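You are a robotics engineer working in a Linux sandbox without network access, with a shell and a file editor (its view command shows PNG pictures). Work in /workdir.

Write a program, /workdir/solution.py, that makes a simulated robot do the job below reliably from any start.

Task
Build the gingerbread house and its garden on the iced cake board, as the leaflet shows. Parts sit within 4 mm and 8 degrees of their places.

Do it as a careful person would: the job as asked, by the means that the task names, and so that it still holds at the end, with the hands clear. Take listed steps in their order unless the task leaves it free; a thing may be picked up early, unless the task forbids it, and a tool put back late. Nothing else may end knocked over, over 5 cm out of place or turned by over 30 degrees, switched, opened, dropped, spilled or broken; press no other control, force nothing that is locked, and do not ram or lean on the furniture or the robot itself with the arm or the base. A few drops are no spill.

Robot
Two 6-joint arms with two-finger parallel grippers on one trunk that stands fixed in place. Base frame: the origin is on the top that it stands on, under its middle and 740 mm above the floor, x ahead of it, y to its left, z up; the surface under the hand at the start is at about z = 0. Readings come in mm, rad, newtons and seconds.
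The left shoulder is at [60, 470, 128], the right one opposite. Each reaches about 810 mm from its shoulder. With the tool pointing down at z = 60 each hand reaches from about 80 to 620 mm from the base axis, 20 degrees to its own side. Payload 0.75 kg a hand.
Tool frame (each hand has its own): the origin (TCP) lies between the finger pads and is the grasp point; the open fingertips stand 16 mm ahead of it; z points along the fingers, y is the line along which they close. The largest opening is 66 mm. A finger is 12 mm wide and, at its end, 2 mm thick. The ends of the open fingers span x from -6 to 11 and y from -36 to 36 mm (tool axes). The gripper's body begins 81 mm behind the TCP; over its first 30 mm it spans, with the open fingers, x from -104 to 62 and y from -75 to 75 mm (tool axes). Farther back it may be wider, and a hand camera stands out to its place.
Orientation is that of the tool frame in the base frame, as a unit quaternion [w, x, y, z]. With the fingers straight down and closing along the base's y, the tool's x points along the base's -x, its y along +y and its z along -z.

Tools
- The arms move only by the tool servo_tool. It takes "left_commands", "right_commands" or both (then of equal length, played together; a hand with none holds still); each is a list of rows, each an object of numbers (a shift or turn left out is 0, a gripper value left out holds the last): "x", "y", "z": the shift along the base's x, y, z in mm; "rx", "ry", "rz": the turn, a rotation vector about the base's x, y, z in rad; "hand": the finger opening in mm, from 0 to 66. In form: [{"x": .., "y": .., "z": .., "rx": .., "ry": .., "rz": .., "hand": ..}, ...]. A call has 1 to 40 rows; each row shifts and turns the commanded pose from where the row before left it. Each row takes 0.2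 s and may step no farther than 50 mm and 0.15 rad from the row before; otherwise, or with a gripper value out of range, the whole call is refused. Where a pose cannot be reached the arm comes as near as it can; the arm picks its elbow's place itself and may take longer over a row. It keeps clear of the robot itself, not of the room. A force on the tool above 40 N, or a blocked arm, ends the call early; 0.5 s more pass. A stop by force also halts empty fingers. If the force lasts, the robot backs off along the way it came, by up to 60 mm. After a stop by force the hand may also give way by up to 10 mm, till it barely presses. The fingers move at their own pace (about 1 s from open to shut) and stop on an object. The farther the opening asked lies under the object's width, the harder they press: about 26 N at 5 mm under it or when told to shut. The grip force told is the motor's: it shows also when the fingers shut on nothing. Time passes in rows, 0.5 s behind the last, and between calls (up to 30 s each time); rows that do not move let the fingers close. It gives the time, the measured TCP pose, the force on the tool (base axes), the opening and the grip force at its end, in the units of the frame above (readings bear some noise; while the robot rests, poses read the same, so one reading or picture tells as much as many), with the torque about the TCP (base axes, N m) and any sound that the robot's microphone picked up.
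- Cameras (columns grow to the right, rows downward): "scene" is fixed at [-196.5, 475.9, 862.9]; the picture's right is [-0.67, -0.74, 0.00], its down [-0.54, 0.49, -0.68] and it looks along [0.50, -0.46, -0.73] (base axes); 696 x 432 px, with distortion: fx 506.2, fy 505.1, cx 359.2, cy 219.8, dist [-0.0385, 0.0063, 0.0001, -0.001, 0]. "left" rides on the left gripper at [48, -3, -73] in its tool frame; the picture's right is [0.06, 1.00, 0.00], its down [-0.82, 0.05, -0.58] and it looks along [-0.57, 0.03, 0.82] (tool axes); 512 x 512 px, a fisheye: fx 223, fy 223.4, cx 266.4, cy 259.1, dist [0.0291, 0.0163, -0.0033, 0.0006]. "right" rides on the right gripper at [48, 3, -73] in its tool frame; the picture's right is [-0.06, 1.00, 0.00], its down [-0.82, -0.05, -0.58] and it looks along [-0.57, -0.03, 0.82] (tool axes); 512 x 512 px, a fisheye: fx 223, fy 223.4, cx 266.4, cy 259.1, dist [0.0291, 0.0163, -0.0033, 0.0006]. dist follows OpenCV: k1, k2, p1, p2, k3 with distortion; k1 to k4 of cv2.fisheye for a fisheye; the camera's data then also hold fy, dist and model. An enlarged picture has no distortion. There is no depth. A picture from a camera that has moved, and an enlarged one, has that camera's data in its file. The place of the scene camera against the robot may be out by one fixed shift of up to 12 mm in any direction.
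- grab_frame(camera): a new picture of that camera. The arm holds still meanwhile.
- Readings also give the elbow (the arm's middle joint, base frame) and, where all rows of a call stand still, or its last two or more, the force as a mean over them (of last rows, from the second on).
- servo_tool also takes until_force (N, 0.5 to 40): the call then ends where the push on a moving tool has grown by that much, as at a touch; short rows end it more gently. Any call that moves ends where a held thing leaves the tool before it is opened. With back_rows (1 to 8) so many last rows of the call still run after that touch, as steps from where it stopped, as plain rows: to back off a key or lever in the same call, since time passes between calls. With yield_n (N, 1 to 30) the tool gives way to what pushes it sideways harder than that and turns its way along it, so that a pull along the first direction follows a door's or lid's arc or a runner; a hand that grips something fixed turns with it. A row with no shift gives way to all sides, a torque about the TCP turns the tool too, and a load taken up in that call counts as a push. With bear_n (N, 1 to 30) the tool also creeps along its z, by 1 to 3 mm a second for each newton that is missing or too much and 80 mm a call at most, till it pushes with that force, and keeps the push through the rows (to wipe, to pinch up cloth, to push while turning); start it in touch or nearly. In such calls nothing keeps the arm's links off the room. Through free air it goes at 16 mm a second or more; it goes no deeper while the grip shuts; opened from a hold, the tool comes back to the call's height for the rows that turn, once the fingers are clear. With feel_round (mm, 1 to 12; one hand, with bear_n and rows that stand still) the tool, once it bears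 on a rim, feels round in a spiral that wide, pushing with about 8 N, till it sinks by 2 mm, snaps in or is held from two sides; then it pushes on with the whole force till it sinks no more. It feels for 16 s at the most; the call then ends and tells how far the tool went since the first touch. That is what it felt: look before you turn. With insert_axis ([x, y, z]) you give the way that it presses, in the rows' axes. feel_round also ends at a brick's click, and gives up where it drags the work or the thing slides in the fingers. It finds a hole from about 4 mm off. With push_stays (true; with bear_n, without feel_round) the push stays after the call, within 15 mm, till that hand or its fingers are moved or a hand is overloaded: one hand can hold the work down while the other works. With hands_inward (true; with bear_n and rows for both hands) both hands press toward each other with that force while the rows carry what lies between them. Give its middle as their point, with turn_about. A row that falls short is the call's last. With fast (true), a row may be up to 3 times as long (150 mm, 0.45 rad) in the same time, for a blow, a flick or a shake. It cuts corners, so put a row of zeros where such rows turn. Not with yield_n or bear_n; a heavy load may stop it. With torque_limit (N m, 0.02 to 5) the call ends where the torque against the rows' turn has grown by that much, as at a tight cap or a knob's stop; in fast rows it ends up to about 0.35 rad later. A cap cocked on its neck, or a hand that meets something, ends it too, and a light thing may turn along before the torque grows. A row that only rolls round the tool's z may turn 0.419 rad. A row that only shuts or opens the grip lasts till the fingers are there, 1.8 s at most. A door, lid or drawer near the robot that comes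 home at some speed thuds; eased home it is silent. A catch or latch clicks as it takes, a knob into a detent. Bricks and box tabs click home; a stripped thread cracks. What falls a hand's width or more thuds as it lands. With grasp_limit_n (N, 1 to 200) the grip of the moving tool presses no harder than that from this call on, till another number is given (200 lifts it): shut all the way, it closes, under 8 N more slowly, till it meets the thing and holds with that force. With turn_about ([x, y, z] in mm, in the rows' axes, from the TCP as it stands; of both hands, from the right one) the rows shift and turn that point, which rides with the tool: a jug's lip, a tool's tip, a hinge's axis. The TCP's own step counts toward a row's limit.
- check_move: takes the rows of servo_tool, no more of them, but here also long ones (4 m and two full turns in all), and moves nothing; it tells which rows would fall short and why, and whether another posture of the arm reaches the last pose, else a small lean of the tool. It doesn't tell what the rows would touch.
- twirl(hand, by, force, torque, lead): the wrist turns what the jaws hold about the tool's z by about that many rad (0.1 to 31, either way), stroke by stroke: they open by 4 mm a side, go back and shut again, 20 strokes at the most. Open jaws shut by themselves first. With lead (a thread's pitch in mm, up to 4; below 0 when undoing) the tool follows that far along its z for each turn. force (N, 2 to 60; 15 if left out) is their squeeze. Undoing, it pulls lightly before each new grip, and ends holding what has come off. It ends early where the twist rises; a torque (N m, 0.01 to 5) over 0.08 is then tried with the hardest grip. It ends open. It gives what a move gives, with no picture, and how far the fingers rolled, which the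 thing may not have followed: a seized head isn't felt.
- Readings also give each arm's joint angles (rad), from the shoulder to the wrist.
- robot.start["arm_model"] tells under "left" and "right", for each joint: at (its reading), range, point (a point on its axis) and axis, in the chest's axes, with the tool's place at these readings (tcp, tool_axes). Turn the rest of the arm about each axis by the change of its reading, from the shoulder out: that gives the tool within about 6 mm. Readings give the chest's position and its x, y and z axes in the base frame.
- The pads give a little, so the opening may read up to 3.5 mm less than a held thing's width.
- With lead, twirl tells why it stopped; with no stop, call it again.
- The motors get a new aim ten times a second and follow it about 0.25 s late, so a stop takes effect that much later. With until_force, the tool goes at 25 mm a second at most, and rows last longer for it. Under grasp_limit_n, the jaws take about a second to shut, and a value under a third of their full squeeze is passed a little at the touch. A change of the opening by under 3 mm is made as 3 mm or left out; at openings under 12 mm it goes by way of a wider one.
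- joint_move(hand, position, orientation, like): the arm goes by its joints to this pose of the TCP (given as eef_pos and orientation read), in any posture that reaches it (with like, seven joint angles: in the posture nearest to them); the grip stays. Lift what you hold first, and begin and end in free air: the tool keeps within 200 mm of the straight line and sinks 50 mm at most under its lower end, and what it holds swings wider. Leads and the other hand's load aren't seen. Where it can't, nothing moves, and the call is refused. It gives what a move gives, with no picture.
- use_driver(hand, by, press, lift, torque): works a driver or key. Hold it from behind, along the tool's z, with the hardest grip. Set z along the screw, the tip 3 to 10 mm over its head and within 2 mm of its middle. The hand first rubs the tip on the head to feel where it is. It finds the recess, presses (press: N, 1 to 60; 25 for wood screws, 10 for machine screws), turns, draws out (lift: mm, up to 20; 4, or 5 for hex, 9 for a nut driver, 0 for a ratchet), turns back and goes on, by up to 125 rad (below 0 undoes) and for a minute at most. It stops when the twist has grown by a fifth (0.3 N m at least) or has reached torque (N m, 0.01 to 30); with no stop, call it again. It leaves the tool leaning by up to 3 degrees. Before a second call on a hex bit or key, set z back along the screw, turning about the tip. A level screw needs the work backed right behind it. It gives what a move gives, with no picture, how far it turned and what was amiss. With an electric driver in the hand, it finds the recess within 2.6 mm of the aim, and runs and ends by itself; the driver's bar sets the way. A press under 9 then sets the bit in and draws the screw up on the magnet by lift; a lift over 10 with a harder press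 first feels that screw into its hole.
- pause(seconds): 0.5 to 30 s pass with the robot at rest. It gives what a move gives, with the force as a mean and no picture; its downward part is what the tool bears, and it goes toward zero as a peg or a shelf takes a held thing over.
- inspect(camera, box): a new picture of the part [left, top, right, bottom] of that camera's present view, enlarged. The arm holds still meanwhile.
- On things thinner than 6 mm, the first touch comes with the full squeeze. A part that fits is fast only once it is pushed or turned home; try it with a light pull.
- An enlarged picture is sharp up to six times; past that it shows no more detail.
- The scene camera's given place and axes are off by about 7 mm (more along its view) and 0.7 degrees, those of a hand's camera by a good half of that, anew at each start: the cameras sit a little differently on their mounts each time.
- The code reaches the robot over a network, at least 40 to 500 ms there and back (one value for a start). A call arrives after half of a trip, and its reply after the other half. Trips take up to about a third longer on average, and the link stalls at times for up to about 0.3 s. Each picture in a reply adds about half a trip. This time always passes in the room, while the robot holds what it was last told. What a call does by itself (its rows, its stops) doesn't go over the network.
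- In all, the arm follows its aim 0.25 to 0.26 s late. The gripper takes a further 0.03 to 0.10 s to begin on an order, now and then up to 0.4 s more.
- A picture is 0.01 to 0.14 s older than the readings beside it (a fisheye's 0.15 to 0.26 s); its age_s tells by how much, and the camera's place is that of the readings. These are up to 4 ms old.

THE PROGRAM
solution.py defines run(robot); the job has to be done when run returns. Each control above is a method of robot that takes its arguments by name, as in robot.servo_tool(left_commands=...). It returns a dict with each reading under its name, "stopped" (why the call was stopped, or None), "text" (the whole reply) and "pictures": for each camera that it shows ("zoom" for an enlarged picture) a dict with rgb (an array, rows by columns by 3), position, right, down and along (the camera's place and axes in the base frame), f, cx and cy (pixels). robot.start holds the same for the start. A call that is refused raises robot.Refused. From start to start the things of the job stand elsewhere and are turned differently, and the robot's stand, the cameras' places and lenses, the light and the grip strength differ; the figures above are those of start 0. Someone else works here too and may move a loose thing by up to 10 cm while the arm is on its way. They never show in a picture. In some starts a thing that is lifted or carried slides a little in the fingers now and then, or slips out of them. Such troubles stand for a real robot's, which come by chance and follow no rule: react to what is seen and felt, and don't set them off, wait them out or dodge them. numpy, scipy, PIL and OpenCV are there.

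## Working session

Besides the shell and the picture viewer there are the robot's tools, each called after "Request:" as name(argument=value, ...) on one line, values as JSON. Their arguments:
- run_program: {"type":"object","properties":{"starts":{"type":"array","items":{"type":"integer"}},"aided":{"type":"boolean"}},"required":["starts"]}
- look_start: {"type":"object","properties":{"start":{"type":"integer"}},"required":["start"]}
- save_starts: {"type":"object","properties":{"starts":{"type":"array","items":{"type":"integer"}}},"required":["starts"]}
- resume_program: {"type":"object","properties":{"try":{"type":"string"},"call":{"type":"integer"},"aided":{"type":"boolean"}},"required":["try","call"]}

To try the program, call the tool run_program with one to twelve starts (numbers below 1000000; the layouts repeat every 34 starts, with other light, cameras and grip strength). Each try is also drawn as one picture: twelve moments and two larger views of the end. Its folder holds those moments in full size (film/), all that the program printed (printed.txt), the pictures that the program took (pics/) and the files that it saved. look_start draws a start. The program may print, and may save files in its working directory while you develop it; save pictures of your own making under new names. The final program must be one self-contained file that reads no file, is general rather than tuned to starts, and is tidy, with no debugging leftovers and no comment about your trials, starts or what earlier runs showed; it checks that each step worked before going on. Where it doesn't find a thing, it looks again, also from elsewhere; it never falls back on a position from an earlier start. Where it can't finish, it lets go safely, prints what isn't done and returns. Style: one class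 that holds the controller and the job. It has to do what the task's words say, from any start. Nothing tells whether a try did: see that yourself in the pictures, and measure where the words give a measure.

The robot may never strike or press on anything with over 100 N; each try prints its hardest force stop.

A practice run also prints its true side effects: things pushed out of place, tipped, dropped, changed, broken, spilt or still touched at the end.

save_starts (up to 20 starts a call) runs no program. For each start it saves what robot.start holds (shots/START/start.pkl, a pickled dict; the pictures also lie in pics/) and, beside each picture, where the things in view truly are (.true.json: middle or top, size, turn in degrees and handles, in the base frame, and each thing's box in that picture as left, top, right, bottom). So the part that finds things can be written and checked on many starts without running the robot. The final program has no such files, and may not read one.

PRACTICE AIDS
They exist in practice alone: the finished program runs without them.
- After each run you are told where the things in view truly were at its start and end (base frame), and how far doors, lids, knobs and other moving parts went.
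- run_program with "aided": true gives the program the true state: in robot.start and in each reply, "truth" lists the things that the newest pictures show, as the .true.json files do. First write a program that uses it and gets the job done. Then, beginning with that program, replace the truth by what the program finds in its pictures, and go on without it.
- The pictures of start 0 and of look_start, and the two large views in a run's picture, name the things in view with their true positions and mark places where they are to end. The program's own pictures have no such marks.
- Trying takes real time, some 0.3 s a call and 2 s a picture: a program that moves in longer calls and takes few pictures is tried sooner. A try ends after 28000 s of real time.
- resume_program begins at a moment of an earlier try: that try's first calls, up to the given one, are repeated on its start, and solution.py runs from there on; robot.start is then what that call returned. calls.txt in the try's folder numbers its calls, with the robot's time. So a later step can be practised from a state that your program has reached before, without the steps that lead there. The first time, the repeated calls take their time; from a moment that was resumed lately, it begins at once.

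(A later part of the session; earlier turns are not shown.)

```bash
cd /workdir && sed -n 460,640p src/job.py
```

```text
                continue
            good += 1
            if good == 1:
                hand.tint = white_in(view, self.board, self.in_sight(hand))
                self.measure([view], *hand.fingers, least=0.6)
                loosen(self.belief, hand.camera, spread(0.7, 0.2))
            if good in (2, 4):
                self.grip(hand, 20)
                self.measure([self.picture(hand, carry(hand.tool.T, block((-12, 12), (-25, 25), (-15, 20))))],
                             *hand.fingers, least=0.7)
                self.grip(hand, 66)
        self.say('CAL', hand.name, good, hand.tint, np.degrees(hand.arm.local), gap(hand.mount, hand.camera.local) * [1, 1, 1, 57, 57, 57]) #DEV
        if good < 3:
            raise RuntimeError('the %s camera does not make out the board' % hand.name)

    def take_stock(self, name=None):
        """Finds anew the parts that are not in place, from more and more places while one is missing.

        With the name of a part that has gone astray, it also looks where that last was, and asks only for that."""
        for hand in self.hands.values():
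            self.rest(hand)
        loose = [part for part in self.parts if part.goal is None]
        astray = [part.T[:2, 3] for part in loose if part.name == name and not part.found and part.T[:3, 3].any()]
        rounds = [[('left' if y > 0 else 'right', x, y) for x, y in astray] + SURVEYS[0]] + SURVEYS[1:]
        holders = {id(holder.parent): holder.body for holder in self.holders}
        expected = [Record(sort=part.sort, T=part.T, holder=holders.get(id(part))) for part in loose if part.found]
        for part in loose:
            part.found = False
        self.holders, self.hazards = [holder for holder in self.holders if holder.parent is None], [ROOM, UNSEEN]
        views = []
        self.searches += 1
        for count, surveys in enumerate(rounds, 1):
            for side, x, y in surveys:
                views += self.survey(self.hands[side], np.array([x, y, 30.0]))
                self.rest(self.hands[side])
            if count < min(self.searches, 2):
                continue
            known = [thing for thing in [self.board] + self.parts if thing.found]
            guessed = find_parts(views, [part.sort for part in loose], known, expected, self.kinds.get(name))
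            self.dump_survey(views, guessed) #DEV
            wanted = [part.sort for part in loose if name in (None, part.name)]
            if not missing(wanted, [guess for guess in guessed if guess.sure]):
                break
        for guess in guessed:
            part = next(part for part in loose if part.sort is guess.sort and not part.found)
            sunk = min(self.around(part, guess.T)[:, 2].min(), 0)
            self.set_down(part, raised(guess.T, -sunk), spread(2, 2, 2, 2, 2, 120 / part.body.half[0]))
            part.rise = (guess.holder.highs[0, 2] + 16 if guess.holder else 28) * UP
            self.say('FOUND', part.name, part.T[:3, 3].round(), 'yaw %.0f up %.2f score %.2f gain %d' % (heading(part.T), part.T[2, 2], guess.gain / guess.size, guess.gain)) #DEV
            if guess.holder:
                self.holders.append(add_node(self.belief, part, np.eye(4), body=guess.holder))
        self.hazards = [ROOM]

    # ------------------------------------------------------------ handling a part

    def around(self, part, T=None):
        return carry(part.T if T is None else T, part.body.corners)

    def reach_for(self, hand, part, grasp):
        """Closes a hand on a part, standing or in the other hand, with two looks at it on the way in."""
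        self.grip(hand, grasp.opening)
        first = stand_off(part.T @ grasp.T, hand.width, [part])
        self.travel(hand, self.joints(hand.name, backed(part.T @ grasp.T, first)))
        hand.close_in = True
        if part.parent is None:
            loosen(self.belief, part, spread(2.5, 2.5, 1.5, 0.7, 0.7, 1.5))
        for back in (first - 23, 0):
            if not self.spot([hand], part):
                part.found = False
                raise RuntimeError('the %s is not where it was' % part.name)
            if back:
                self.check_way_round([hand], part)
            target = backed(part.T @ grasp.T, back)
            swerve = gap(backed(hand.tool.T, -23 if back else 23 - first), target)
            if np.linalg.norm(swerve[:3]) > 25 or np.linalg.norm(swerve[3:]) > 0.35:
                raise RuntimeError('the %s lies otherwise than it seemed' % part.name)
            if not self.approach(hand, target, PINCH, hand.tool.T[:3, 2], 1.5 if back else 0.7):
                if back or np.linalg.norm(carry(target - hand.tool.T, PINCH)) > 3.5:
                    part.found = False
                    raise RuntimeError('the fingers do not get round the %s' % part.name)
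                self.relax(hand)
        slip = gap(part.T @ grasp.T, hand.tool.T) #DEV
        self.shut_on(hand, part)
        self.say('grasped', hand.width, grasp.width, slip[:3].round(2), np.degrees(slip[3:]).round(2)) #DEV
        if not least_width(grasp) < hand.width < grasp.width + 2.5:
            part.found = False
            raise RuntimeError('the fingers did not shut on the %s' % part.name)
        for holder in self.holders:
            if holder.parent is part:
                holder.parent, holder.local = None, holder.T
        miss = gap(np.eye(4), inverse(part.T @ grasp.T) @ hand.tool.T) * [1, 0, 1, 0, 1, 0]
        part.parent, part.local, part.goal = hand.tool, inverse(grasp.T @ nudged(np.eye(4), miss)), None
        hand.load, hand.grasp, part.doubts = part, grasp, 0
        self.doubt_grip(hand, spread(0.7, 0.4, 0.7, 1.5, 1.5, 1), keep=0)

    def doubt_grip(self, hand, sigma, keep=1.0):
        loosen(self.belief, hand.load, sigma, keep=keep, pivot=carry(inverse(hand.load.local), PINCH))
        settle(self.belief)

    def check_grip(self, hands):
        """Finds out with the hands' cameras how the part lies in the first of them, even if it has slid."""
        part, before = hands[0].load, hands[0].load.local
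        self.doubt_grip(hands[0], spread(1.5, 0.3, 1.5, 1, 3, 1))
        if not self.spot(hands, part):
            part.doubts += 1
            raise RuntimeError('the %s is not to be made out in the hand' % part.name)
        self.check_way_round(hands, part)
        if np.linalg.norm(gap(before, part.local)[3:]) > 0.25:
            raise RuntimeError('the %s has swung round in the hand' % part.name)

    def let_go(self, hand):
        """Opens the fingers, as far as there is room, and draws the hand back."""
        self.relax(hand)
        part, hand.load, hand.close_in = hand.load, None, True
        if part:
            part.body = part.sort.body
        if hand.shut:
            least, things = min(max(hand.width + 6, 12), 66), self.standing(part)
            most = hand.grasp.opening if part else min(hand.width + 15, 66)
            width = next((width for width in np.arange(most, least, -2)
                          if clearance(hand_at(hand.tool.T, width), things, 1.5) >= 1.5), least)
            self.grip(hand, width)
            if hand.width < width - 2.5:
                self.grip(hand, max(hand.width - 3, least))
        back = stand_off(hand.tool.T, hand.width, [each for each in self.parts if each.found])
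        self.slide(hand, backed(hand.tool.T, back), 6)
        hand.close_in = False

    def put_down(self, hand):
        """Lowers what a hand holds onto the freest spot of the table that it reaches, and lets go."""
        part, things = hand.load, self.standing() + [ROOM]
        size = np.linalg.norm(carry(part.local, part.body.corners), axis=1).max()
        spots = block(range(120, 440, 20), range(-440, 441, 20), [35])
        room = np.min([distances(thing.body, carry(inverse(thing.T), spots + [0, 0, 100 * (thing is ROOM)]), 120)
                       for thing in things], axis=0)
        self.rest(self.other(hand))
        for spot in spots[np.argsort(-room)]:
            high, low = (pose(*spot[:2], z) @ DOWN for z in (size + 15, 17))
            postures = self.joints(hand.name, np.array([high, low]))
            way = leeway(postures).min() > 5 and self.way_to(hand, postures[0])
            if way:
                self.follow(hand, way)
                self.push(hand, low, PINCH, -UP)
                self.set_down(part, part.T, spread(5, 5))
                self.let_go(hand)
                part.found = False
                return
        raise RuntimeError('there is no room to put the %s down' % part.name)

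    def lift(self, hand):
        """Draws the part in a hand straight out of where it stands."""
        top, way = raised(hand.tool.T, 1, hand.load.rise), unit(hand.load.rise)
        if not self.push(hand, top, PINCH, way, 6):
            self.slide(hand, raised(top, 5, way), 3)
        hand.close_in = False

    def hand_over(self, giver, where, grasp):
        taker, part = self.other(giver), giver.load
        self.rest(taker)
        self.travel(giver, self.joints(giver.name, where @ inverse(part.local)))
        self.check_grip([giver])
        self.reach_for(taker, part, grasp)
        taker.close_in = False
        self.let_go(giver)

    def seat_of(self, part, goal):
        """A part's place on the board, moved along with the parts that it joins, as they truly stand."""
        points, moved = [], []
        for other in self.neighbours(part, goal):
            local = carry(inverse(goal) @ other.goal, other.body.dots)
            near = other.body.dots[distances(part.body, local, 4) < 4]
            points, moved = points + list(carry(other.goal, near)), moved + list(carry(other.local, near))
        if not points:
            return self.board.T @ goal
        (a, at), (b, to) = ((p - p.mean(0), p.mean(0)) for p in np.array([points, moved]) * [1, 1, 0])
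        yaw = np.degrees(np.arctan2(np.cross(a, b)[:, 2].sum(), (a * b).sum()))
        return self.board.T @ pose(*to, yaw) @ pose(*-at) @ goal

    def neighbours(self, part, goal):
        return [other for other in self.parts if other is not part and other.goal is not None
                and clearance([placed(part.body, goal)], [placed(other.body, other.goal)], 3) < 2]
```

```bash
cd /workdir && cat src/kit.py
```

```text
from vision import *
from arm import *

# ---------------------------------------------------------------- the gripper

PINCH, LEAFLET_FOOT = np.array([3.2, 0.0, 10.0]), 470.0
FINGERS = [solid((BLACK, [np.r_[block((-1.8, 8.2), (-0.1, 1.6), [15]), block((-18.3, 17), (4.5, 21.6), [-30])] * flip]),
                 (OTHER, [np.r_[block((-18, 17), (5, 21), [-29]), block((-30, 31), (3, 27), (-41, -54)),
                                block((-21, 21), (4, 26), [-75])] * flip])) for flip in ([1, 1, 1], [1, -1, 1])]
PALM = solid((OTHER, [block((-24, 24), (-75, 75), (-75, -102)), block((24, 60), (-13, 13), (-72, -100)),
                      block((-104, -30), (-26, 26), (-91, -140)), block((-38, 38), (-38, 38), (-102, -240))]))
FOREARM_BODY = solid((OTHER, [block((-40, 300), (-42, 42), (-38, 38))]))
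ROOM = placed(solid((OTHER, [block((-200, 700), (-700, 700), (-40, 0)), lathe([(62, 0), (62, 75)], sides=8),
                             np.r_[lathe([(34, 0)], 12, sides=8), lathe([(34, 700)], -112, sides=8)],
                             plate([(LEAFLET_FOOT, 0), (700, 0), (700, 420)], 800, -50),
                             block((-200, 700), (-640, -578), (0, 700))]
                     + [block(xs, (y - half, y + half), (0, top)) for y in (470, -470)
                        for xs, half, top in (((-60, 160), 105, 100), ((0, 120), 60, 300))])), np.eye(4))

# ---------------------------------------------------------------- the kit, in mm
# A biscuit's frame lies in the middle of its foot, with x along it and z up. A roof's frame lies under it.

THICK, ICING, TRAY = 6.65, 14.0, 10.0


def biscuits(*outlines):
    return [plate(outline, THICK) for outline in outlines]


def oblong(left, right, low, high):
    return [(left, low), (right, low), (right, high), (left, high)]


def gable_body(doorway):
    sides = biscuits(oblong(36, 44, 0, 30.2), [(44, 0), (58, 0), (58, 50), (50.9, 57.1), (44, 64)],
                     [(50.9, 57.1), (58.7, 63.5), (64.3, 57.7), (58, 50)])
    sides += biscuits(oblong(13, 36, 0, doorway)) if doorway else []
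    middle = biscuits([(-36, doorway), (36, doorway), (36, 72), (0, 108), (-36, 72)])
    pane = plate(oblong(-9.5, 9.5, 57, 77) if doorway else oblong(-15, 15, 31, 62), THICK + 0.1)
    return solid((GINGER, mirrored(sides) + middle), (OTHER, [pane]))


def notched(half, height, notch, depth, flare):
    """A slab with two notches in its foot, where it crosses the gables."""
    inner, outer = 40 - notch, 40 + notch
    ends = biscuits([(outer + flare[0], 0), (half, 0), (half, depth), (outer, depth), (outer, flare[1])])
    middle = [(side * x, z) for x, z in ((inner - flare[0], 0), (inner, flare[1]), (inner, depth)) for side in (1, -1)]
    return mirrored(ends) + biscuits(middle, oblong(-half, half, depth, height))


def tree_body(split):
    sides = biscuits([(4.2, 0), (26.7, 0), (14.6, 24.2), (4.2, 24.2)],
                     [(4.2, 24.2), (21.6, 24.2), (9.5, 47.2), (4.2, 47.2)])
    if split:
        sides += biscuits([(4.2, 47.2), (15.6, 47.2), (6.9, 61.6), (4.2, 61.6)])
        return solid((GREEN, mirrored(sides) + biscuits(oblong(-4.2, 4.2, 0, 31.6))))
    top = biscuits(oblong(-4.2, 4.2, 32.7, 47.2), [(-15.6, 47.2), (15.6, 47.2), (0, 73)])
    return solid((GREEN, mirrored(sides) + top))


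def cane_body():
    """Fourteen stripes up the stem and ten round the hook, white and red by turns."""
    def stripe(T, length):
        return carry(T, lathe([(3.9, -length / 2), (3.9, length / 2)], sides=12))

    stripes = [stripe(pose(z=z), 4) for z in range(2, 56, 4)]
    stripes += [stripe(pose(11, 0, 56, pitch=angle) @ pose(-10.83), 3.82) for angle in range(10, 200, 20)]
    return solid((RED, stripes[1::2]), (OTHER, stripes[::2]))


def board_body():
    def rail(x, y, yaw, offset, length):
        profile = [(0, 0), (4.25, 0), (4.25, 11.35), (3.75, 11.7), (1.5, 11.7), (0, 9.5)]
        return carry(pose(x, y, ICING, yaw) @ pose(offset), plate(profile, length))

    def rails(x, y, yaw, length):
        return [rail(x, y, yaw + side, 4.23, length) for side in (90, -90)]

    def stops(x, y, yaw, offset):
        return [rail(x, y, yaw + side, offset, 8.8) for side in (0, 180)]

    blue = rails(0, 85, 0, 61) + stops(0, 85, 0, 59.2) + stops(0, 5, 0, 59.2)
    blue += rails(-21, -25, 90, 16.7) + stops(-21, -25, 90, 13.1) + [lathe([(9, ICING), (9, ICING + 16.1)], 92, -40)]
    blue += mirrored(rails(24, 5, 0, 13) + rails(80, -98, 0, 46.9) + stops(80, -98, 0, 33.2)
                     + rails(102, 34.5, 90, 11.5) + rails(102, 65.5, 90, 11.5) + stops(102, 50, 90, 28.1)
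                     + [lathe([(10.5, ICING), (10.5, ICING + 16.2)], 26, -98)])
    path = [lathe([(7.15, ICING - 1), (7.15, ICING + 0.5)], x, -26 - 19 * k)
            for k, x in enumerate((-0.85, 4.35, 8.9, 5.7, -0.2))]
    return solid((BLUE, blue), (COCOA, path), (WHITE, [block((-138, 138), (-118, 118), (0, 10.5)),
                                                       block((-134, 134), (-114, 114), (1, ICING))]))


def across(points, yaws, width, cost=0.0, roll=0.0, eye=-np.inf, spare=14.0, within=np.eye(4)):
    """Lines along which the fingers may close: through points of the frame within, along its y turned by each yaw.

    The fingers open by spare more than the width, and the hand's camera has to be higher than eye."""
    opening = min(width + spare, 66.0)
    return [Record(T=within @ pose(*point, yaw, roll=roll), width=width, opening=opening, cost=cost, eye=eye)
            for point in points for yaw in yaws]


def rim_to_rim(spots, width, cost, upright=False, **more):
    """Lines across a flat part at spots (x, z), along its x or upright; those near its faces serve as it lies flat."""
    yaw, roll = (0, 90) if upright else (90, 0)
    return [line for y in (0, 3.4, -3.4)
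            for line in across([(x, y, z) for x, z in spots], [yaw], width, cost + abs(y), roll, **more)]


def faces(body, step, to_biscuit=np.eye(4), cost=0.0):
    """Lines through a biscuit's faces, a little within its rim."""
    grid = block(np.arange(-9, 10) * step, [0], np.arange(1, 110, step))
    ring = carry(pose(roll=90), lathe([(1, 0)], sides=12))
    covered = [(distances(body, carry(to_biscuit, (grid[:, None] + radius * ring).reshape(-1, 3)), 1) < 0)
               .reshape(len(grid), -1).mean(1) for radius in (2.0, 5.5, 16.0)]
    return [across([point], [0], 7.0, cost + 4 * (1 - share), within=to_biscuit)[0]
            for point, core, share, wide in zip(grid, *covered) if core == 1 and share > 0.55 and wide < 1]


def rack(length):
    return solid((OTHER, [block((-length / 2, length / 2), (-8.5, 8.5), (-TRAY, 12))]))


def socket(radius, height):
    return solid((OTHER, [lathe([(radius, -TRAY), (radius, height)], sides=12)]))


def kind(body, lines, rests, holder=None, twin=True, far=None):
    """A sort of part: its body, where it can be pinched, how it can lie, what holds it upright, its look from afar."""
    size = np.prod(body.highs - body.lows, axis=1)
    rests = [pose(z=-carry(T, body.corners)[:, 2].min()) @ T for T in rests]
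    colours = [colour for colour in dict.fromkeys((far or body).colours) if colour != OTHER]
    return Record(body=body, far=far or body, colours=colours, lines=lines, rests=rests, holder=holder,
                  grasps=None, templates={}, centre=size @ body.middles / size.sum(),
                  twins=[pose(), pose(yaw=180)] if twin else [pose()],
                  flip=pose(*2 * body.middle, pitch=180) if twin else pose(yaw=180))


def make_kinds():
    flat = [pose(), pose(roll=90)]
    roof_frame = pose(0, -41.7, THICK / 2, roll=-90)
    window, doorway, pointed, split = gable_body(0), gable_body(47.8), tree_body(False), tree_body(True)
    wall = solid((GINGER, notched(57.8, 59.5, 4.23, 30.5, (2, 1.5))))
    slab = (GINGER, [carry(roof_frame, piece) for piece in notched(57.6, 83.4, 4.83, 13.9, (1.9, 3.7))])
    roof = solid(slab, (RED, [lathe([(8.6, THICK), (8.6, 16.4), (6.55, 22.8)], sides=14)]))
    fence = solid((GINGER, biscuits(*[[(x, 0), (x + 16, 0), (x + 16, 25.5), (x + 8, 33.4), (x, 25.5)]
                                      for x in (-32, -16, 0, 16)])))
    arch = [(11.85 * np.cos(a), 31.2 + 12.15 * np.sin(a)) for a in np.linspace(0, np.pi, 9)]
    door = solid((COCOA, biscuits([(-11.85, 0), (11.85, 0)] + arch)))
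    disc = lathe([(12.55, -3.4), (13.9, -2), (13.9, 2), (12.55, 3.4)], sides=24)
    lollipop = solid((YELLOW, [carry(pose(z=53.2, roll=90), disc)]), (WHITE, [lathe([(2.5, 0), (2.5, 40)], sides=10)]))
    chimney = solid((COCOA, mirrored([plate([(0, 13.2), (13.1, 0), (15.7, 0), (15.7, 34), (0, 34)], 21.6)])),
                    (WHITE, [block((-16.35, 16.35), (-11.35, 11.35), (34, 36.9))]))
    prongs = rim_to_rim([(51, 42), (-51, 42)], 14, 3, spare=5)
    boughs = rim_to_rim([(0, 25)], 43, 3) + rim_to_rim([(0, 48)], 31, 4)
    legs = rim_to_rim([(35.5, 24), (-35.5, 24)], 45, 3)
    cane, round_about = cane_body(), range(0, 180, 30)
    gumdrop = across([(0, 0, 14)], round_about, 17.4, eye=55) + across([(0, 0, 16.5)], round_about, 17.4, 1, eye=55)
    eaves = rim_to_rim([(51.2, 6), (-51.2, 6)], 12.8, 6, spare=6, within=roof_frame)
    return {
        'window gable': kind(window, faces(window, 7) + prongs, flat, rack(62)),
        'doorway gable': kind(doorway, faces(doorway, 7) + prongs + legs, flat, rack(62)),
        'wall': kind(wall, faces(wall, 6.5) + rim_to_rim([(0, 30), (22, 30), (-22, 30)], 60, 3, True), flat, rack(62)),
        'door': kind(door, faces(door, 5) + rim_to_rim([(0, 15), (0, 26)], 24, 2), flat, rack(17)),
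        'roof': kind(roof, gumdrop + eaves + faces(solid(slab), 12.5, roof_frame @ pose(z=6), 3),
                     [pose(), pose(roll=158), pose(roll=202)], twin=False),
        'chimney': kind(chimney, across([(0, 0, 24)], [0], 22) + across([(0, 0, 24)], [90], 32, 0.5)
                        + across([(9, 0, 16), (-9, 0, 16)], [0], 22, 1), flat + [pose(pitch=90), pose(roll=180)]),
        'split-top tree': kind(split, faces(split, 4.5) + boughs, flat, rack(40)),
        'pointed tree': kind(pointed, faces(pointed, 4.5) + boughs, flat, rack(40)),
        'fence': kind(fence, faces(fence, 4) + rim_to_rim([(8, 17), (-8, 17)], 34, 3, True), flat, rack(47)),
        'lollipop': kind(lollipop, across([(0, 0, 53), (0, 0, 58)], [0], 7) + rim_to_rim([(0, 53)], 28, 2)
                         + across([(0, 0, 28)], round_about, 5, 2), [pose(), pose(roll=89)], socket(12, 17)),
        'cane': kind(cane, across([(3.3, 0, 63.7), (11.1, 0, 67), (0, 0, 55)], [0], 8)
                     + rim_to_rim([(0, 22), (0, 38)], 8, 2) + across([(0, 0, 30), (0, 0, 45)], round_about, 8, 1.5),
                     flat + [pose(roll=-90)], socket(13, 25), twin=False, far=solid((STRIPED, cane.clouds)))}


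def step(name, place, depth, lean=0.0):
    """A step of the leaflet: a part goes to a place on the board; it first touches depth before that.

    It comes from straight above, or from a way that leans by so many degrees toward the board's x."""
    return Record(name=name, place=place, depth=depth, up=pose(pitch=lean)[:3, 2])


LEAFLET = ([step('window gable', pose(0, 85, ICING), 11.7), step('doorway gable', pose(0, 5, ICING), 11.7)]
           + [step('wall', pose(x, 45, ICING, 90), 72.0) for x in (40, -40)]
           + [step('door', pose(-21, -25, ICING, 90), 11.7)]
           + [step('roof', pose(31.1 * s, 45, ICING + 77.1, 90 * s, roll=45), 14.2, -34 * s) for s in (1, -1)]
           + [step('chimney', pose(0, 67, ICING + 104.7), 8.0)]
           + [step('split-top tree', pose(x, 50, ICING, 90), 11.7) for x in (102, -102)]
           + [step('pointed tree', pose(x, 50, ICING), 61.8) for x in (102, -102)]
           + [step('fence', pose(x, -98, ICING), 11.7) for x in (80, -80)]
           + [step('lollipop', pose(92, -40, ICING), 16.2)]
           + [step('cane', pose(26 * s, -98, ICING, 90 - 90 * s), 16.2) for s in (1, -1)])
```

```bash
cd /workdir && cmp solution.py tmp/final_ctx14a.py && echo same; for s in 28 29 30 31 32 33 55 59; do echo "== $s"; cat runs/033_start$s/printed.txt | cut -c1-150; tail -1 runs/033_start$s/calls.txt | cut -c1-120; ls runs/033_start$s/film | tr '\n' ' '; echo; done; python3 -c "
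from PIL import Image
im=Image.open('runs/033_start28/film.png'); print(im.size)"
```

```text
same
== 28
The house and its garden are built.
1246 2261.7 s servo_tool
00_0s.png 01_49s.png 02_118s.png 03_196s.png 04_348s.png 05_538s.png 06_749s.png 07_987s.png 08_1224s.png 09_1512s.png 10_1861s.png 11_2262s.png 
== 29
The house and its garden are built.
1355 2782.1 s servo_tool
00_0s.png 01_52s.png 02_105s.png 03_226s.png 04_398s.png 05_639s.png 06_929s.png 07_1149s.png 08_1419s.png 09_1847s.png 10_2274s.png 11_2782s.png 
== 30
The house and its garden are built.
1198 2232.6 s servo_tool
00_0s.png 01_71s.png 02_118s.png 03_202s.png 04_359s.png 05_519s.png 06_808s.png 07_1056s.png 08_1304s.png 09_1609s.png 10_1878s.png 11_2233s.png 
== 31
roof: a move was stopped: stopped in row 1 (left hand): the held thing left the tool; the commanded pose is now the measured one
roof: the fingers do not get round the roof
roof: a move was stopped: stopped in row 3 (left hand): the held thing left the tool; the commanded pose is now the measured one
roof: a part has slipped out of the fingers
roof: a move was stopped: stopped in row 3 (left hand): the held thing left the tool; the commanded pose is now the measured one
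roof: a move was stopped: stopped in row 2 (left hand): the held thing left the tool; the commanded pose is now the measured one
roof: the roof is not to be made out in the hand
roof: a part has slipped out of the fingers
Not in place: roof, chimney, split-top tree, split-top tree, pointed tree, pointed tree, fence, fence, lollipop, cane, cane.
1254 2508.4 s servo_tool
00_0s.png 01_59s.png 02_117s.png 03_209s.png 04_380s.png 05_613s.png 06_845s.png 07_1103s.png 08_1359s.png 09_1682s.png 10_2074s.png 11_2509s.png 
== 32
The house and its garden are built.
1256 2361.8 s servo_tool
00_0s.png 01_67s.png 02_131s.png 03_195s.png 04_348s.png 05_554s.png 06_859s.png 07_1125s.png 08_1392s.png 09_1625s.png 10_2002s.png 11_2362s.png 
== 33
fence: the right hand does not reach there
The house and its garden are built.
1394 2836.6 s servo_tool
00_0s.png 01_56s.png 02_142s.png 03_249s.png 04_423s.png 05_649s.png 06_988s.png 07_1218s.png 08_1503s.png 09_1857s.png 10_2414s.png 11_2837s.png 
== 55
wall: there is no room for the fingers as they hold the wall
roof: a part has slipped out of the fingers
The house and its garden are built.
1417 3079.4 s servo_tool
00_0s.png 01_53s.png 02_145s.png 03_246s.png 04_446s.png 05_691s.png 06_1054s.png 07_1303s.png 08_1608s.png 09_1984s.png 10_2709s.png 11_3080s.png 
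== 59
roof: the roof is not where it was
The house and its garden are built.
1269 2371.4 s servo_tool
00_0s.png 01_74s.png 02_126s.png 03_223s.png 04_386s.png 05_560s.png 06_860s.png 07_1134s.png 08_1395s.png 09_1723s.png 10_2012s.png 11_2371s.png 
(1280, 1000)
```

View /workdir/runs/033_start28/film.png

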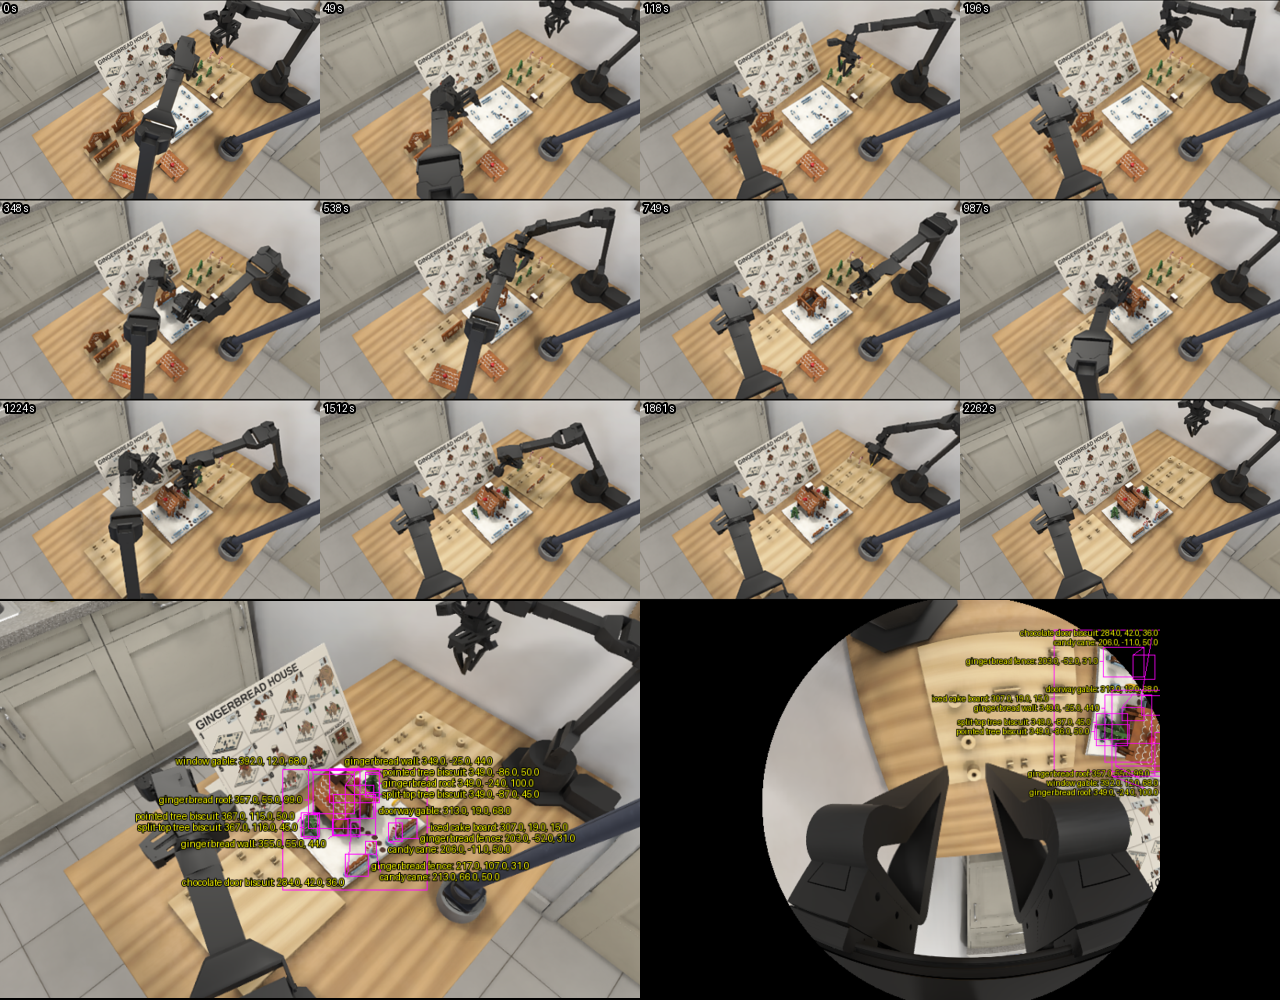

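```bash
cd /workdir && cat dev/sheet.py; for s in 28 29 30 32 33 55 59; do echo "== $s"; ls runs/033_start$s/pics | grep png | sort -n | tail -8 | tr '\n' ' '; echo; done; cat runs/033_start28/pics/$(ls runs/033_start28/pics | grep json | sort -n | tail -1); ls runs/033_start28/pics | grep true | head
```

```text
"""sheet.py run out size cols n... : a contact sheet of a run's own pictures"""
import glob,re,cv2,numpy as np,sys
run,out,size,cols=sys.argv[1],sys.argv[2],int(sys.argv[3]),int(sys.argv[4])
F=sorted((int(f.split('/')[-1].split('_')[0]),f) for f in glob.glob('/workdir/runs/%s/pics/*.png'%run))
R=[[int(x) for x in a.split('-')] for a in sys.argv[5:]]; tiles=[]
for n,f in F:
    if any(r[0]<=n<=r[-1] for r in R):
        im=cv2.resize(cv2.imread(f),(size,size),interpolation=cv2.INTER_AREA); cv2.putText(im,str(n),(4,20),0,0.7,(0,255,0),2); tiles.append(im)
tiles+=[tiles[0]*0]*(-len(tiles)%cols)
cv2.imwrite(out,np.vstack([np.hstack(tiles[k:k+cols]) for k in range(0,len(tiles),cols)]))
== 28
1292_right.png 1295_left.png 1297_left.png 1300_right.png 1304_zoom.png 1305_zoom.png 1309_zoom.png 1310_zoom.png 
== 29
1407_zoom.png 1408_zoom.png 1409_zoom.png 1410_zoom.png 1415_zoom.png 1416_zoom.png 1421_zoom.png 1422_zoom.png 
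== 30
1240_right.png 1243_left.png 1245_left.png 1248_right.png 1253_zoom.png 1254_zoom.png 1258_zoom.png 1259_zoom.png 
== 32
1299_left.png 1302_right.png 1305_zoom.png 1306_zoom.png 1311_zoom.png 1312_zoom.png 1316_zoom.png 1317_zoom.png 
== 33
1444_zoom.png 1445_zoom.png 1448_right.png 1451_left.png 1453_left.png 1456_right.png 1460_zoom.png 1461_zoom.png 
== 55
1469_zoom.png 1470_zoom.png 1474_right.png 1477_left.png 1479_left.png 1482_right.png 1486_zoom.png 1487_zoom.png 
== 59
1312_zoom.png 1313_zoom.png 1317_right.png 1320_left.png 1322_left.png 1325_right.png 1329_zoom.png 1330_zoom.png 
{"position": [284.2, -128.6, 157.7], "right": [-0.9108, -0.0215, 0.4122], "down": [0.3994, 0.2059, 0.8933], "along": [-0.1041, 0.9784, -0.179], "f": 1095.0, "cx": 235.6, "cy": 715.2, "age_s": 0.202}
```

```bash
cd /workdir && cat src/world.py && cat dev/dv.py | head -80
```

```text
from vision import *
from arm import *

# ---------------------------------------------------------------- what the robot believes
# Arms, cameras and things form a tree of frames. One Kalman filter holds the errors of all of them.


def add_node(belief, parent, local, sigma=None, **more):
    """A new frame at local on its parent; with sigma, its pose is among the unknowns."""
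    item = Record(parent=parent, local=local, slot=None, **more)
    if sigma is not None:
        item.slot = slice(len(belief.P), len(belief.P) + len(sigma))
        belief.P = block_diag(belief.P, np.diag(sigma ** 2))
    belief.nodes.append(item)
    settle(belief)
    return item


def about(rates, lever):
    """Shifts and turns of a rigid body, taken at a point that lies lever away."""
    return np.vstack([rates[:3] + np.cross(rates[3:].T, lever).T, rates[3:]])


def settle(belief):
    """Works out each frame's pose T, and the rates at which it moves with the unknowns."""
    def depth(item):
        return 0 if item.parent is None else 1 + depth(item.parent)

    for item in sorted(belief.nodes, key=depth):
        item.rates = np.zeros((6, len(belief.P)))
        if hasattr(item, 'q'):
            shares = error_shares(item.hand, item.q)
            q = item.q + shares @ item.local
            item.T, item.rates[:, item.slot] = forward(item.hand, q), jacobian(item.hand, q) @ shares
            continue
        base = np.eye(4) if item.parent is None else item.parent.T
        item.T = base @ item.local
        if item.parent is not None:
            item.rates = about(item.parent.rates, item.T[:3, 3] - base[:3, 3])
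        if item.slot is not None:
            item.rates[:3, item.slot][:, :3] = item.rates[3:, item.slot][:, 3:] = base[:3, :3]
    for view in belief.views:
        view.T = view.camera.T


def shift(belief, step):
    for item in belief.nodes:
        if item.slot is not None:
            item.local = item.local + step[item.slot] if hasattr(item, 'q') else nudged(item.local, step[item.slot])
    settle(belief)


def remember(belief):
    return belief.P.copy(), [item.local for item in belief.nodes]


def recall(belief, memory):
    belief.P = memory[0].copy()
    for item, local in zip(belief.nodes, memory[1]):
        item.local = local
    settle(belief)


def loosen(belief, item, sigma, axes=np.eye(3), keep=1.0, pivot=(0, 0, 0)):
    """Adds doubt about a frame's pose along the given axes of its parent, with turns about pivot on the frame."""
    belief.P[item.slot] *= keep
    belief.P[:, item.slot] *= keep
    root = about(np.kron(np.eye(2), axes) * sigma, -item.local[:3, :3] @ pivot)
    belief.P[item.slot, item.slot] += root @ root.T


def reparent(belief, item, parent):
    """Hangs a frame on another parent, where it is; the doubt about it goes along."""
    base = np.eye(4) if parent is None else parent.T
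    own = item.rates - (0 if parent is None else about(parent.rates, item.T[:3, 3] - base[:3, 3]))
    change = np.eye(len(belief.P))
    change[item.slot] = np.kron(np.eye(2), base[:3, :3].T) @ own
    belief.P = change @ belief.P @ change.T
    item.parent, item.local = parent, inverse(base) @ item.T
    loosen(belief, item, spread(0.05, 0.05))
    settle(belief)


def relative_rates(view, thing, point):
    """How a thing moves against a camera with the unknowns, as a shift of point and a turn about it."""
    return about(thing.rates, point - thing.T[:3, 3]) - about(view.camera.rates, point - view.T[:3, 3])


def search(belief, pairs, tries=1200):
    """The likely change of the unknowns at which the outlines fit best, and that fit.

    Each of the pairs holds a view, a thing, and all the things that may hide it there."""
    stencils = [(stencil(*pair, limit=max(120, 400 // len(pairs))), pair[1]) for pair in pairs]
    stencils = [(marks, thing, marks.points.mean(0)) for marks, thing in stencils if len(marks.points) > 12]
    if not stencils:
        return np.zeros(len(belief.P)), 0.0
    rates = [relative_rates(marks.view, thing, centre) for marks, thing, centre in stencils]
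    motion = 0
    for (marks, _, centre), rate in zip(stencils, rates):
        moves = pixel_rates(marks.view, marks.points)
        J = np.concatenate([moves, np.cross((marks.points - centre)[:, None], moves)], -1).reshape(-1, 6)
        motion = motion + rate.T @ (J.T @ J) @ rate / len(marks.points) / len(stencils)
    root = np.linalg.cholesky(belief.P + 1e-12 * np.eye(len(belief.P)))
    sizes, ways = np.linalg.eigh(root.T @ motion @ root)
    sizes, ways = sizes[-6:].clip(0), root @ ways[:, -6:]
    rng = np.random.default_rng(1)
    pool = np.vstack([np.zeros(6), rng.normal(size=(int(np.clip(sizes.sum() * 6, 100, tries)), 6)) * 1.2])
    for pixels in (6.0, 4.0, 2.5, 1.5, 1.0, 0.7):
        fit = 0
        for (marks, _, centre), rate in zip(stencils, rates):
            steps = pool @ (rate @ ways).T
            turns = Rotation.from_rotvec(steps[:, 3:]).as_matrix().transpose(0, 2, 1)
            fit = fit + agreement(marks, (marks.points - centre) @ turns + (centre + steps[:, :3])[:, None])
        order = np.argsort(0.003 * (pool ** 2).sum(1) - fit / len(stencils))
        best, quality = pool[order[0]], fit[order[0]] / len(stencils)
        elite = pool[order[:int(6 * pixels) + 4]]
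        scatter = 0.7 * rng.normal(size=(200, 6)) / np.sqrt(2 + sizes / pixels ** 2)
        pool = np.vstack([elite, elite[rng.integers(len(elite), size=200)] + scatter])
    return ways @ best, float(quality)


def misses(line):
    """For the edges found on an outline: how they move with the thing, how far off they lie, and their noise."""
    view, normals = line.view, line.normals[line.found]
    points = carry(line.thing.T, line.points[line.found])
    local = carry(inverse(view.T), points)
    pull = np.einsum('nk,nkj->nj', normals, pixel_rates(view, points))
    return (np.c_[pull, np.cross(points - line.thing.T[:3, 3], pull)],
            ((line.targets[line.found] - project(view, local)) * normals).sum(1),
            0.6 ** 2 + (0.25 * view.f / np.linalg.norm(local, axis=1)) ** 2)


def evidence(belief, lines, scale, power):
    """The normal equations of the edges found, with those that lie far off weighed down."""
    H, g = np.zeros_like(belief.P), np.zeros(len(belief.P))
    for line in lines:
        if line.found.any():
            J, miss, noise = misses(line)
            weight = 1 / (1 + miss ** 2 / (scale ** 2 + noise / 3)) ** power / (noise + scale ** 2)
            rate = relative_rates(line.view, line.thing, line.thing.T[:3, 3])
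            H += rate.T @ (J.T @ (J * weight[:, None])) @ rate
            g += rate.T @ (J.T @ (weight * miss))
    return H, g


def widening(line, axis, sigma):
    """By what share a thing looks wider than its outline along an axis of its own, if it may also lie a little off."""
    if line.found.sum() < 20:
        return 0.0
    J, miss, noise = misses(line)
    J = np.c_[J * spread(1, 1), sigma * (J[:, :3] @ line.thing.T[:3, :3] @ axis) * (line.points[line.found] @ axis)]
    step = np.zeros(7)
    for scale in (9, 4, 2, 1, 0, 0):
        weight = 1 / (noise + scale + 2 * (miss - J @ step) ** 2)
        step = np.linalg.solve(J.T @ (J * weight[:, None]) + np.eye(7), J.T @ (weight * miss))
    return sigma * step[6]


LINES = [] #DEV
def refine(belief, pairs, moved):
    """Fits the unknowns, which have been moved from their prior, to the pairs' edges."""
    for reach, scale, power in ((6, 2.5, 1), (4, 1.5, 1), (3, 0.8, 2), (2, 0.5, 2)):
        lines = [find_edges(outline(*pair), reach) for pair in pairs]
        for _ in range(3):
            H, g = evidence(belief, lines, scale, power)
            after = np.linalg.solve(np.eye(len(g)) + belief.P @ H, belief.P)
            step = after @ (g + H @ moved) - moved
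            shift(belief, step)
            moved = moved + step
    belief.P = (after + after.T) / 2
    LINES[:] = lines #DEV


def pinned(view, **more):
    """A picture that is taken to lie just where it now is believed to."""
    return changed(view, camera=Record(rates=np.zeros((6, 6))), **more)


def on_trial(body, T, sigma):
    """A belief of its own about one thing, to try a pose or a shape in pinned pictures; gives both."""
    trial = Record(P=np.zeros((0, 0)), nodes=[], views=[])
    return trial, add_node(trial, None, T, sigma, body=body)
import sys,os,json,glob,time,pickle
sys.path[:0]=['/workdir/src','/workdir/tmp','/workdir/dev']
from world import *
from montage import montage
np.set_printoptions(precision=2,suppress=True,linewidth=170)
def qpose(r,h):
    q=r[h+'_orientation']; return frame(r[h+'_eef_pos'],Rotation.from_quat(list(q[1:])+[q[0]]).as_matrix())
def logs(run): return pickle.load(open(f'/workdir/runs/{run}/log.pkl','rb'))
def draw(view,lines,s=2,edges=True):
    im=cv2.resize(view.raw[:,:,::-1],None,fx=s,fy=s,interpolation=cv2.INTER_CUBIC)
    for l in lines:
        if l.view is not view or not len(l.points): continue
        px,n=in_picture(l)
        for k,p in enumerate(px):
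            ok=hasattr(l,'found') and l.found[k]
            q=tuple(np.round(((p+.5)*s-.5)*16).astype(int))
            if ok and edges: cv2.line(im,q,tuple(np.round(((l.targets[k]+.5)*s-.5)*16).astype(int)),(0,255,255),1,cv2.LINE_AA,4)
            cv2.circle(im,q,16,(0,200,0) if ok else (255,0,255),-1,cv2.LINE_AA,4)
    return im
def tint_of(pic):
    im=pic['rgb'][40:230,130:400].reshape(-1,3).astype(float); s=im.min(1); ok=(im.max(1)<252)&(s>120)&(im.max(1)/(s+1)<1.25)
    m=np.median(im[ok],0); return m/m[1]
def rectified(v,T,xs,zs,s=4,grid=10,gain=1.0):
    """picture of plane y=0 of frame T; x right, z up"""
    X,Z=np.meshgrid(np.arange(int(xs[0]*s),int(xs[1]*s))/s+.5/s,(np.arange(zs[0]*s,zs[1]*s)/s+.5/s)[::-1])
    im=np.nan_to_num(sample(v.raw.astype(np.float32),project(v,carry(inverse(v.T)@T,np.stack([X,0*X,Z],-1)))))
    im=np.ascontiguousarray((255*(im/255)**(1/gain)).clip(0,255).astype(np.uint8)[:,:,::-1]); o=im.copy()
    for x in range(-(-xs[0]//grid)*grid,xs[1],grid):
        u=int((x-xs[0])*s); cv2.line(o,(u,0),(u,im.shape[0]),(255,255,0) if x else (0,255,255),1)
        if x%(2*grid)==0: cv2.putText(im,str(x),(u+1,10),0,.35,(0,0,255),1); cv2.putText(o,str(x),(u+1,10),0,.35,(0,0,255),1)
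    for z in range(-(-zs[0]//grid)*grid,zs[1],grid):
        u=int((zs[1]-z)*s); cv2.line(o,(0,u),(im.shape[1],u),(255,255,0) if z else (0,255,255),1)
        if z%(2*grid)==0: cv2.putText(im,str(z),(0,u-2),0,.35,(0,0,255),1); cv2.putText(o,str(z),(0,u-2),0,.35,(0,0,255),1)
    return cv2.addWeighted(im,.7,o,.3,0)
def shapefit(make,P,names,b,pairs,scene,reaches=(6,4,3,2,2,2),prior=2.0,verbose=True):
    """things have .kind; make(P)->{kind:body}; scene(view)->things"""
    n=len(b.P); m=len(names); x=np.zeros(n); Pi=np.linalg.inv(b.P); P0=dict(P)
    for reach in reaches:
        base=make(P); alts=[make({**P,k:P[k]+0.02}) for k in names]; maps={}
        for it in b.nodes:
            if getattr(it,'kind',None) in base: it.body=base[it.kind]
        for kind,B in base.items():
            offs=np.cumsum([0]+[len(c) for c in B.clouds])
            idx=[np.array([offs[o]+np.argmin(np.linalg.norm(B.clouds[o]-e[k],axis=1)) for e,o in zip(B.edges,B.owners)]) for k in (0,1)]
            maps[kind]=(B,idx,np.stack([(a[kind].corners-B.corners)/0.02 for a in alts],-1))
        lines=[find_edges(outline(v,t,scene(v),spacing=3),reach) for v,t in pairs]; scale=reach/4
        H=np.zeros((n+m,n+m)); g=np.zeros(n+m); H[:n,:n]=Pi; g[:n]=-Pi@x; H[n:,n:]=np.eye(m)/prior**2; g[n:]=-np.array([P[k]-P0[k] for k in names])/prior**2; res={}
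        for l in lines:
            if not l.found.any(): continue
            v=l.view; N=l.normals[l.found]; pts=l.points[l.found]; W=carry(l.thing.T,pts); loc=carry(inverse(v.T),W)
            miss=((l.targets[l.found]-project(v,loc))*N).sum(1); pull=np.einsum('nk,nkj->nj',N,pixel_rates(v,W))
            J=np.zeros((len(miss),n+m)); J[:,:n]=np.c_[pull,np.cross(W-l.thing.T[:3,3],pull)]@relative_rates(v,l.thing,l.thing.T[:3,3])
            kind=getattr(l.thing,'kind',None)
            if kind in maps:
                B,(ia,ib),D=maps[kind]; a,c=B.edges[:,0],B.edges[:,1]
                t=(((pts[:,None]-a)*(c-a)).sum(-1)/((c-a)**2).sum(-1)).clip(0,1); e=np.linalg.norm(a+t[...,None]*(c-a)-pts[:,None],axis=-1).argmin(1); t=t[np.arange(len(e)),e][:,None,None]
                J[:,n:]=np.einsum('nj,njm->nm',pull@l.thing.T[:3,:3],(1-t)*D[ia[e]]+t*D[ib[e]])
            res.setdefault(kind,[]).append((miss*np.linalg.norm(loc,axis=1)/v.f,len(l.found)))
            noise=0.6**2+(0.25*v.f/np.linalg.norm(loc,axis=1))**2; w=1/(1+miss**2/(scale**2+noise/3))**2/(noise+scale**2)
            H+=J.T@(J*w[:,None]); g+=J.T@(w*miss)
        st=np.linalg.solve(H,g); shift(b,st[:n]); x+=st[:n]; P={**P,**{k:P[k]+st[n+i] for i,k in enumerate(names)}}
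    sd=np.sqrt(np.diag(np.linalg.inv(H)))[n:]
    if verbose:
        print({k:'%.2f/%.2f'%(np.median(np.abs(np.concatenate([r[0] for r in v]))),sum(len(r[0]) for r in v)/sum(r[1] for r in v)) for k,v in res.items()})
        print(' '.join('%s=%.2f(%.1f)'%(k,P[k],s) for k,s in zip(names,sd)))
    return P,lines
```

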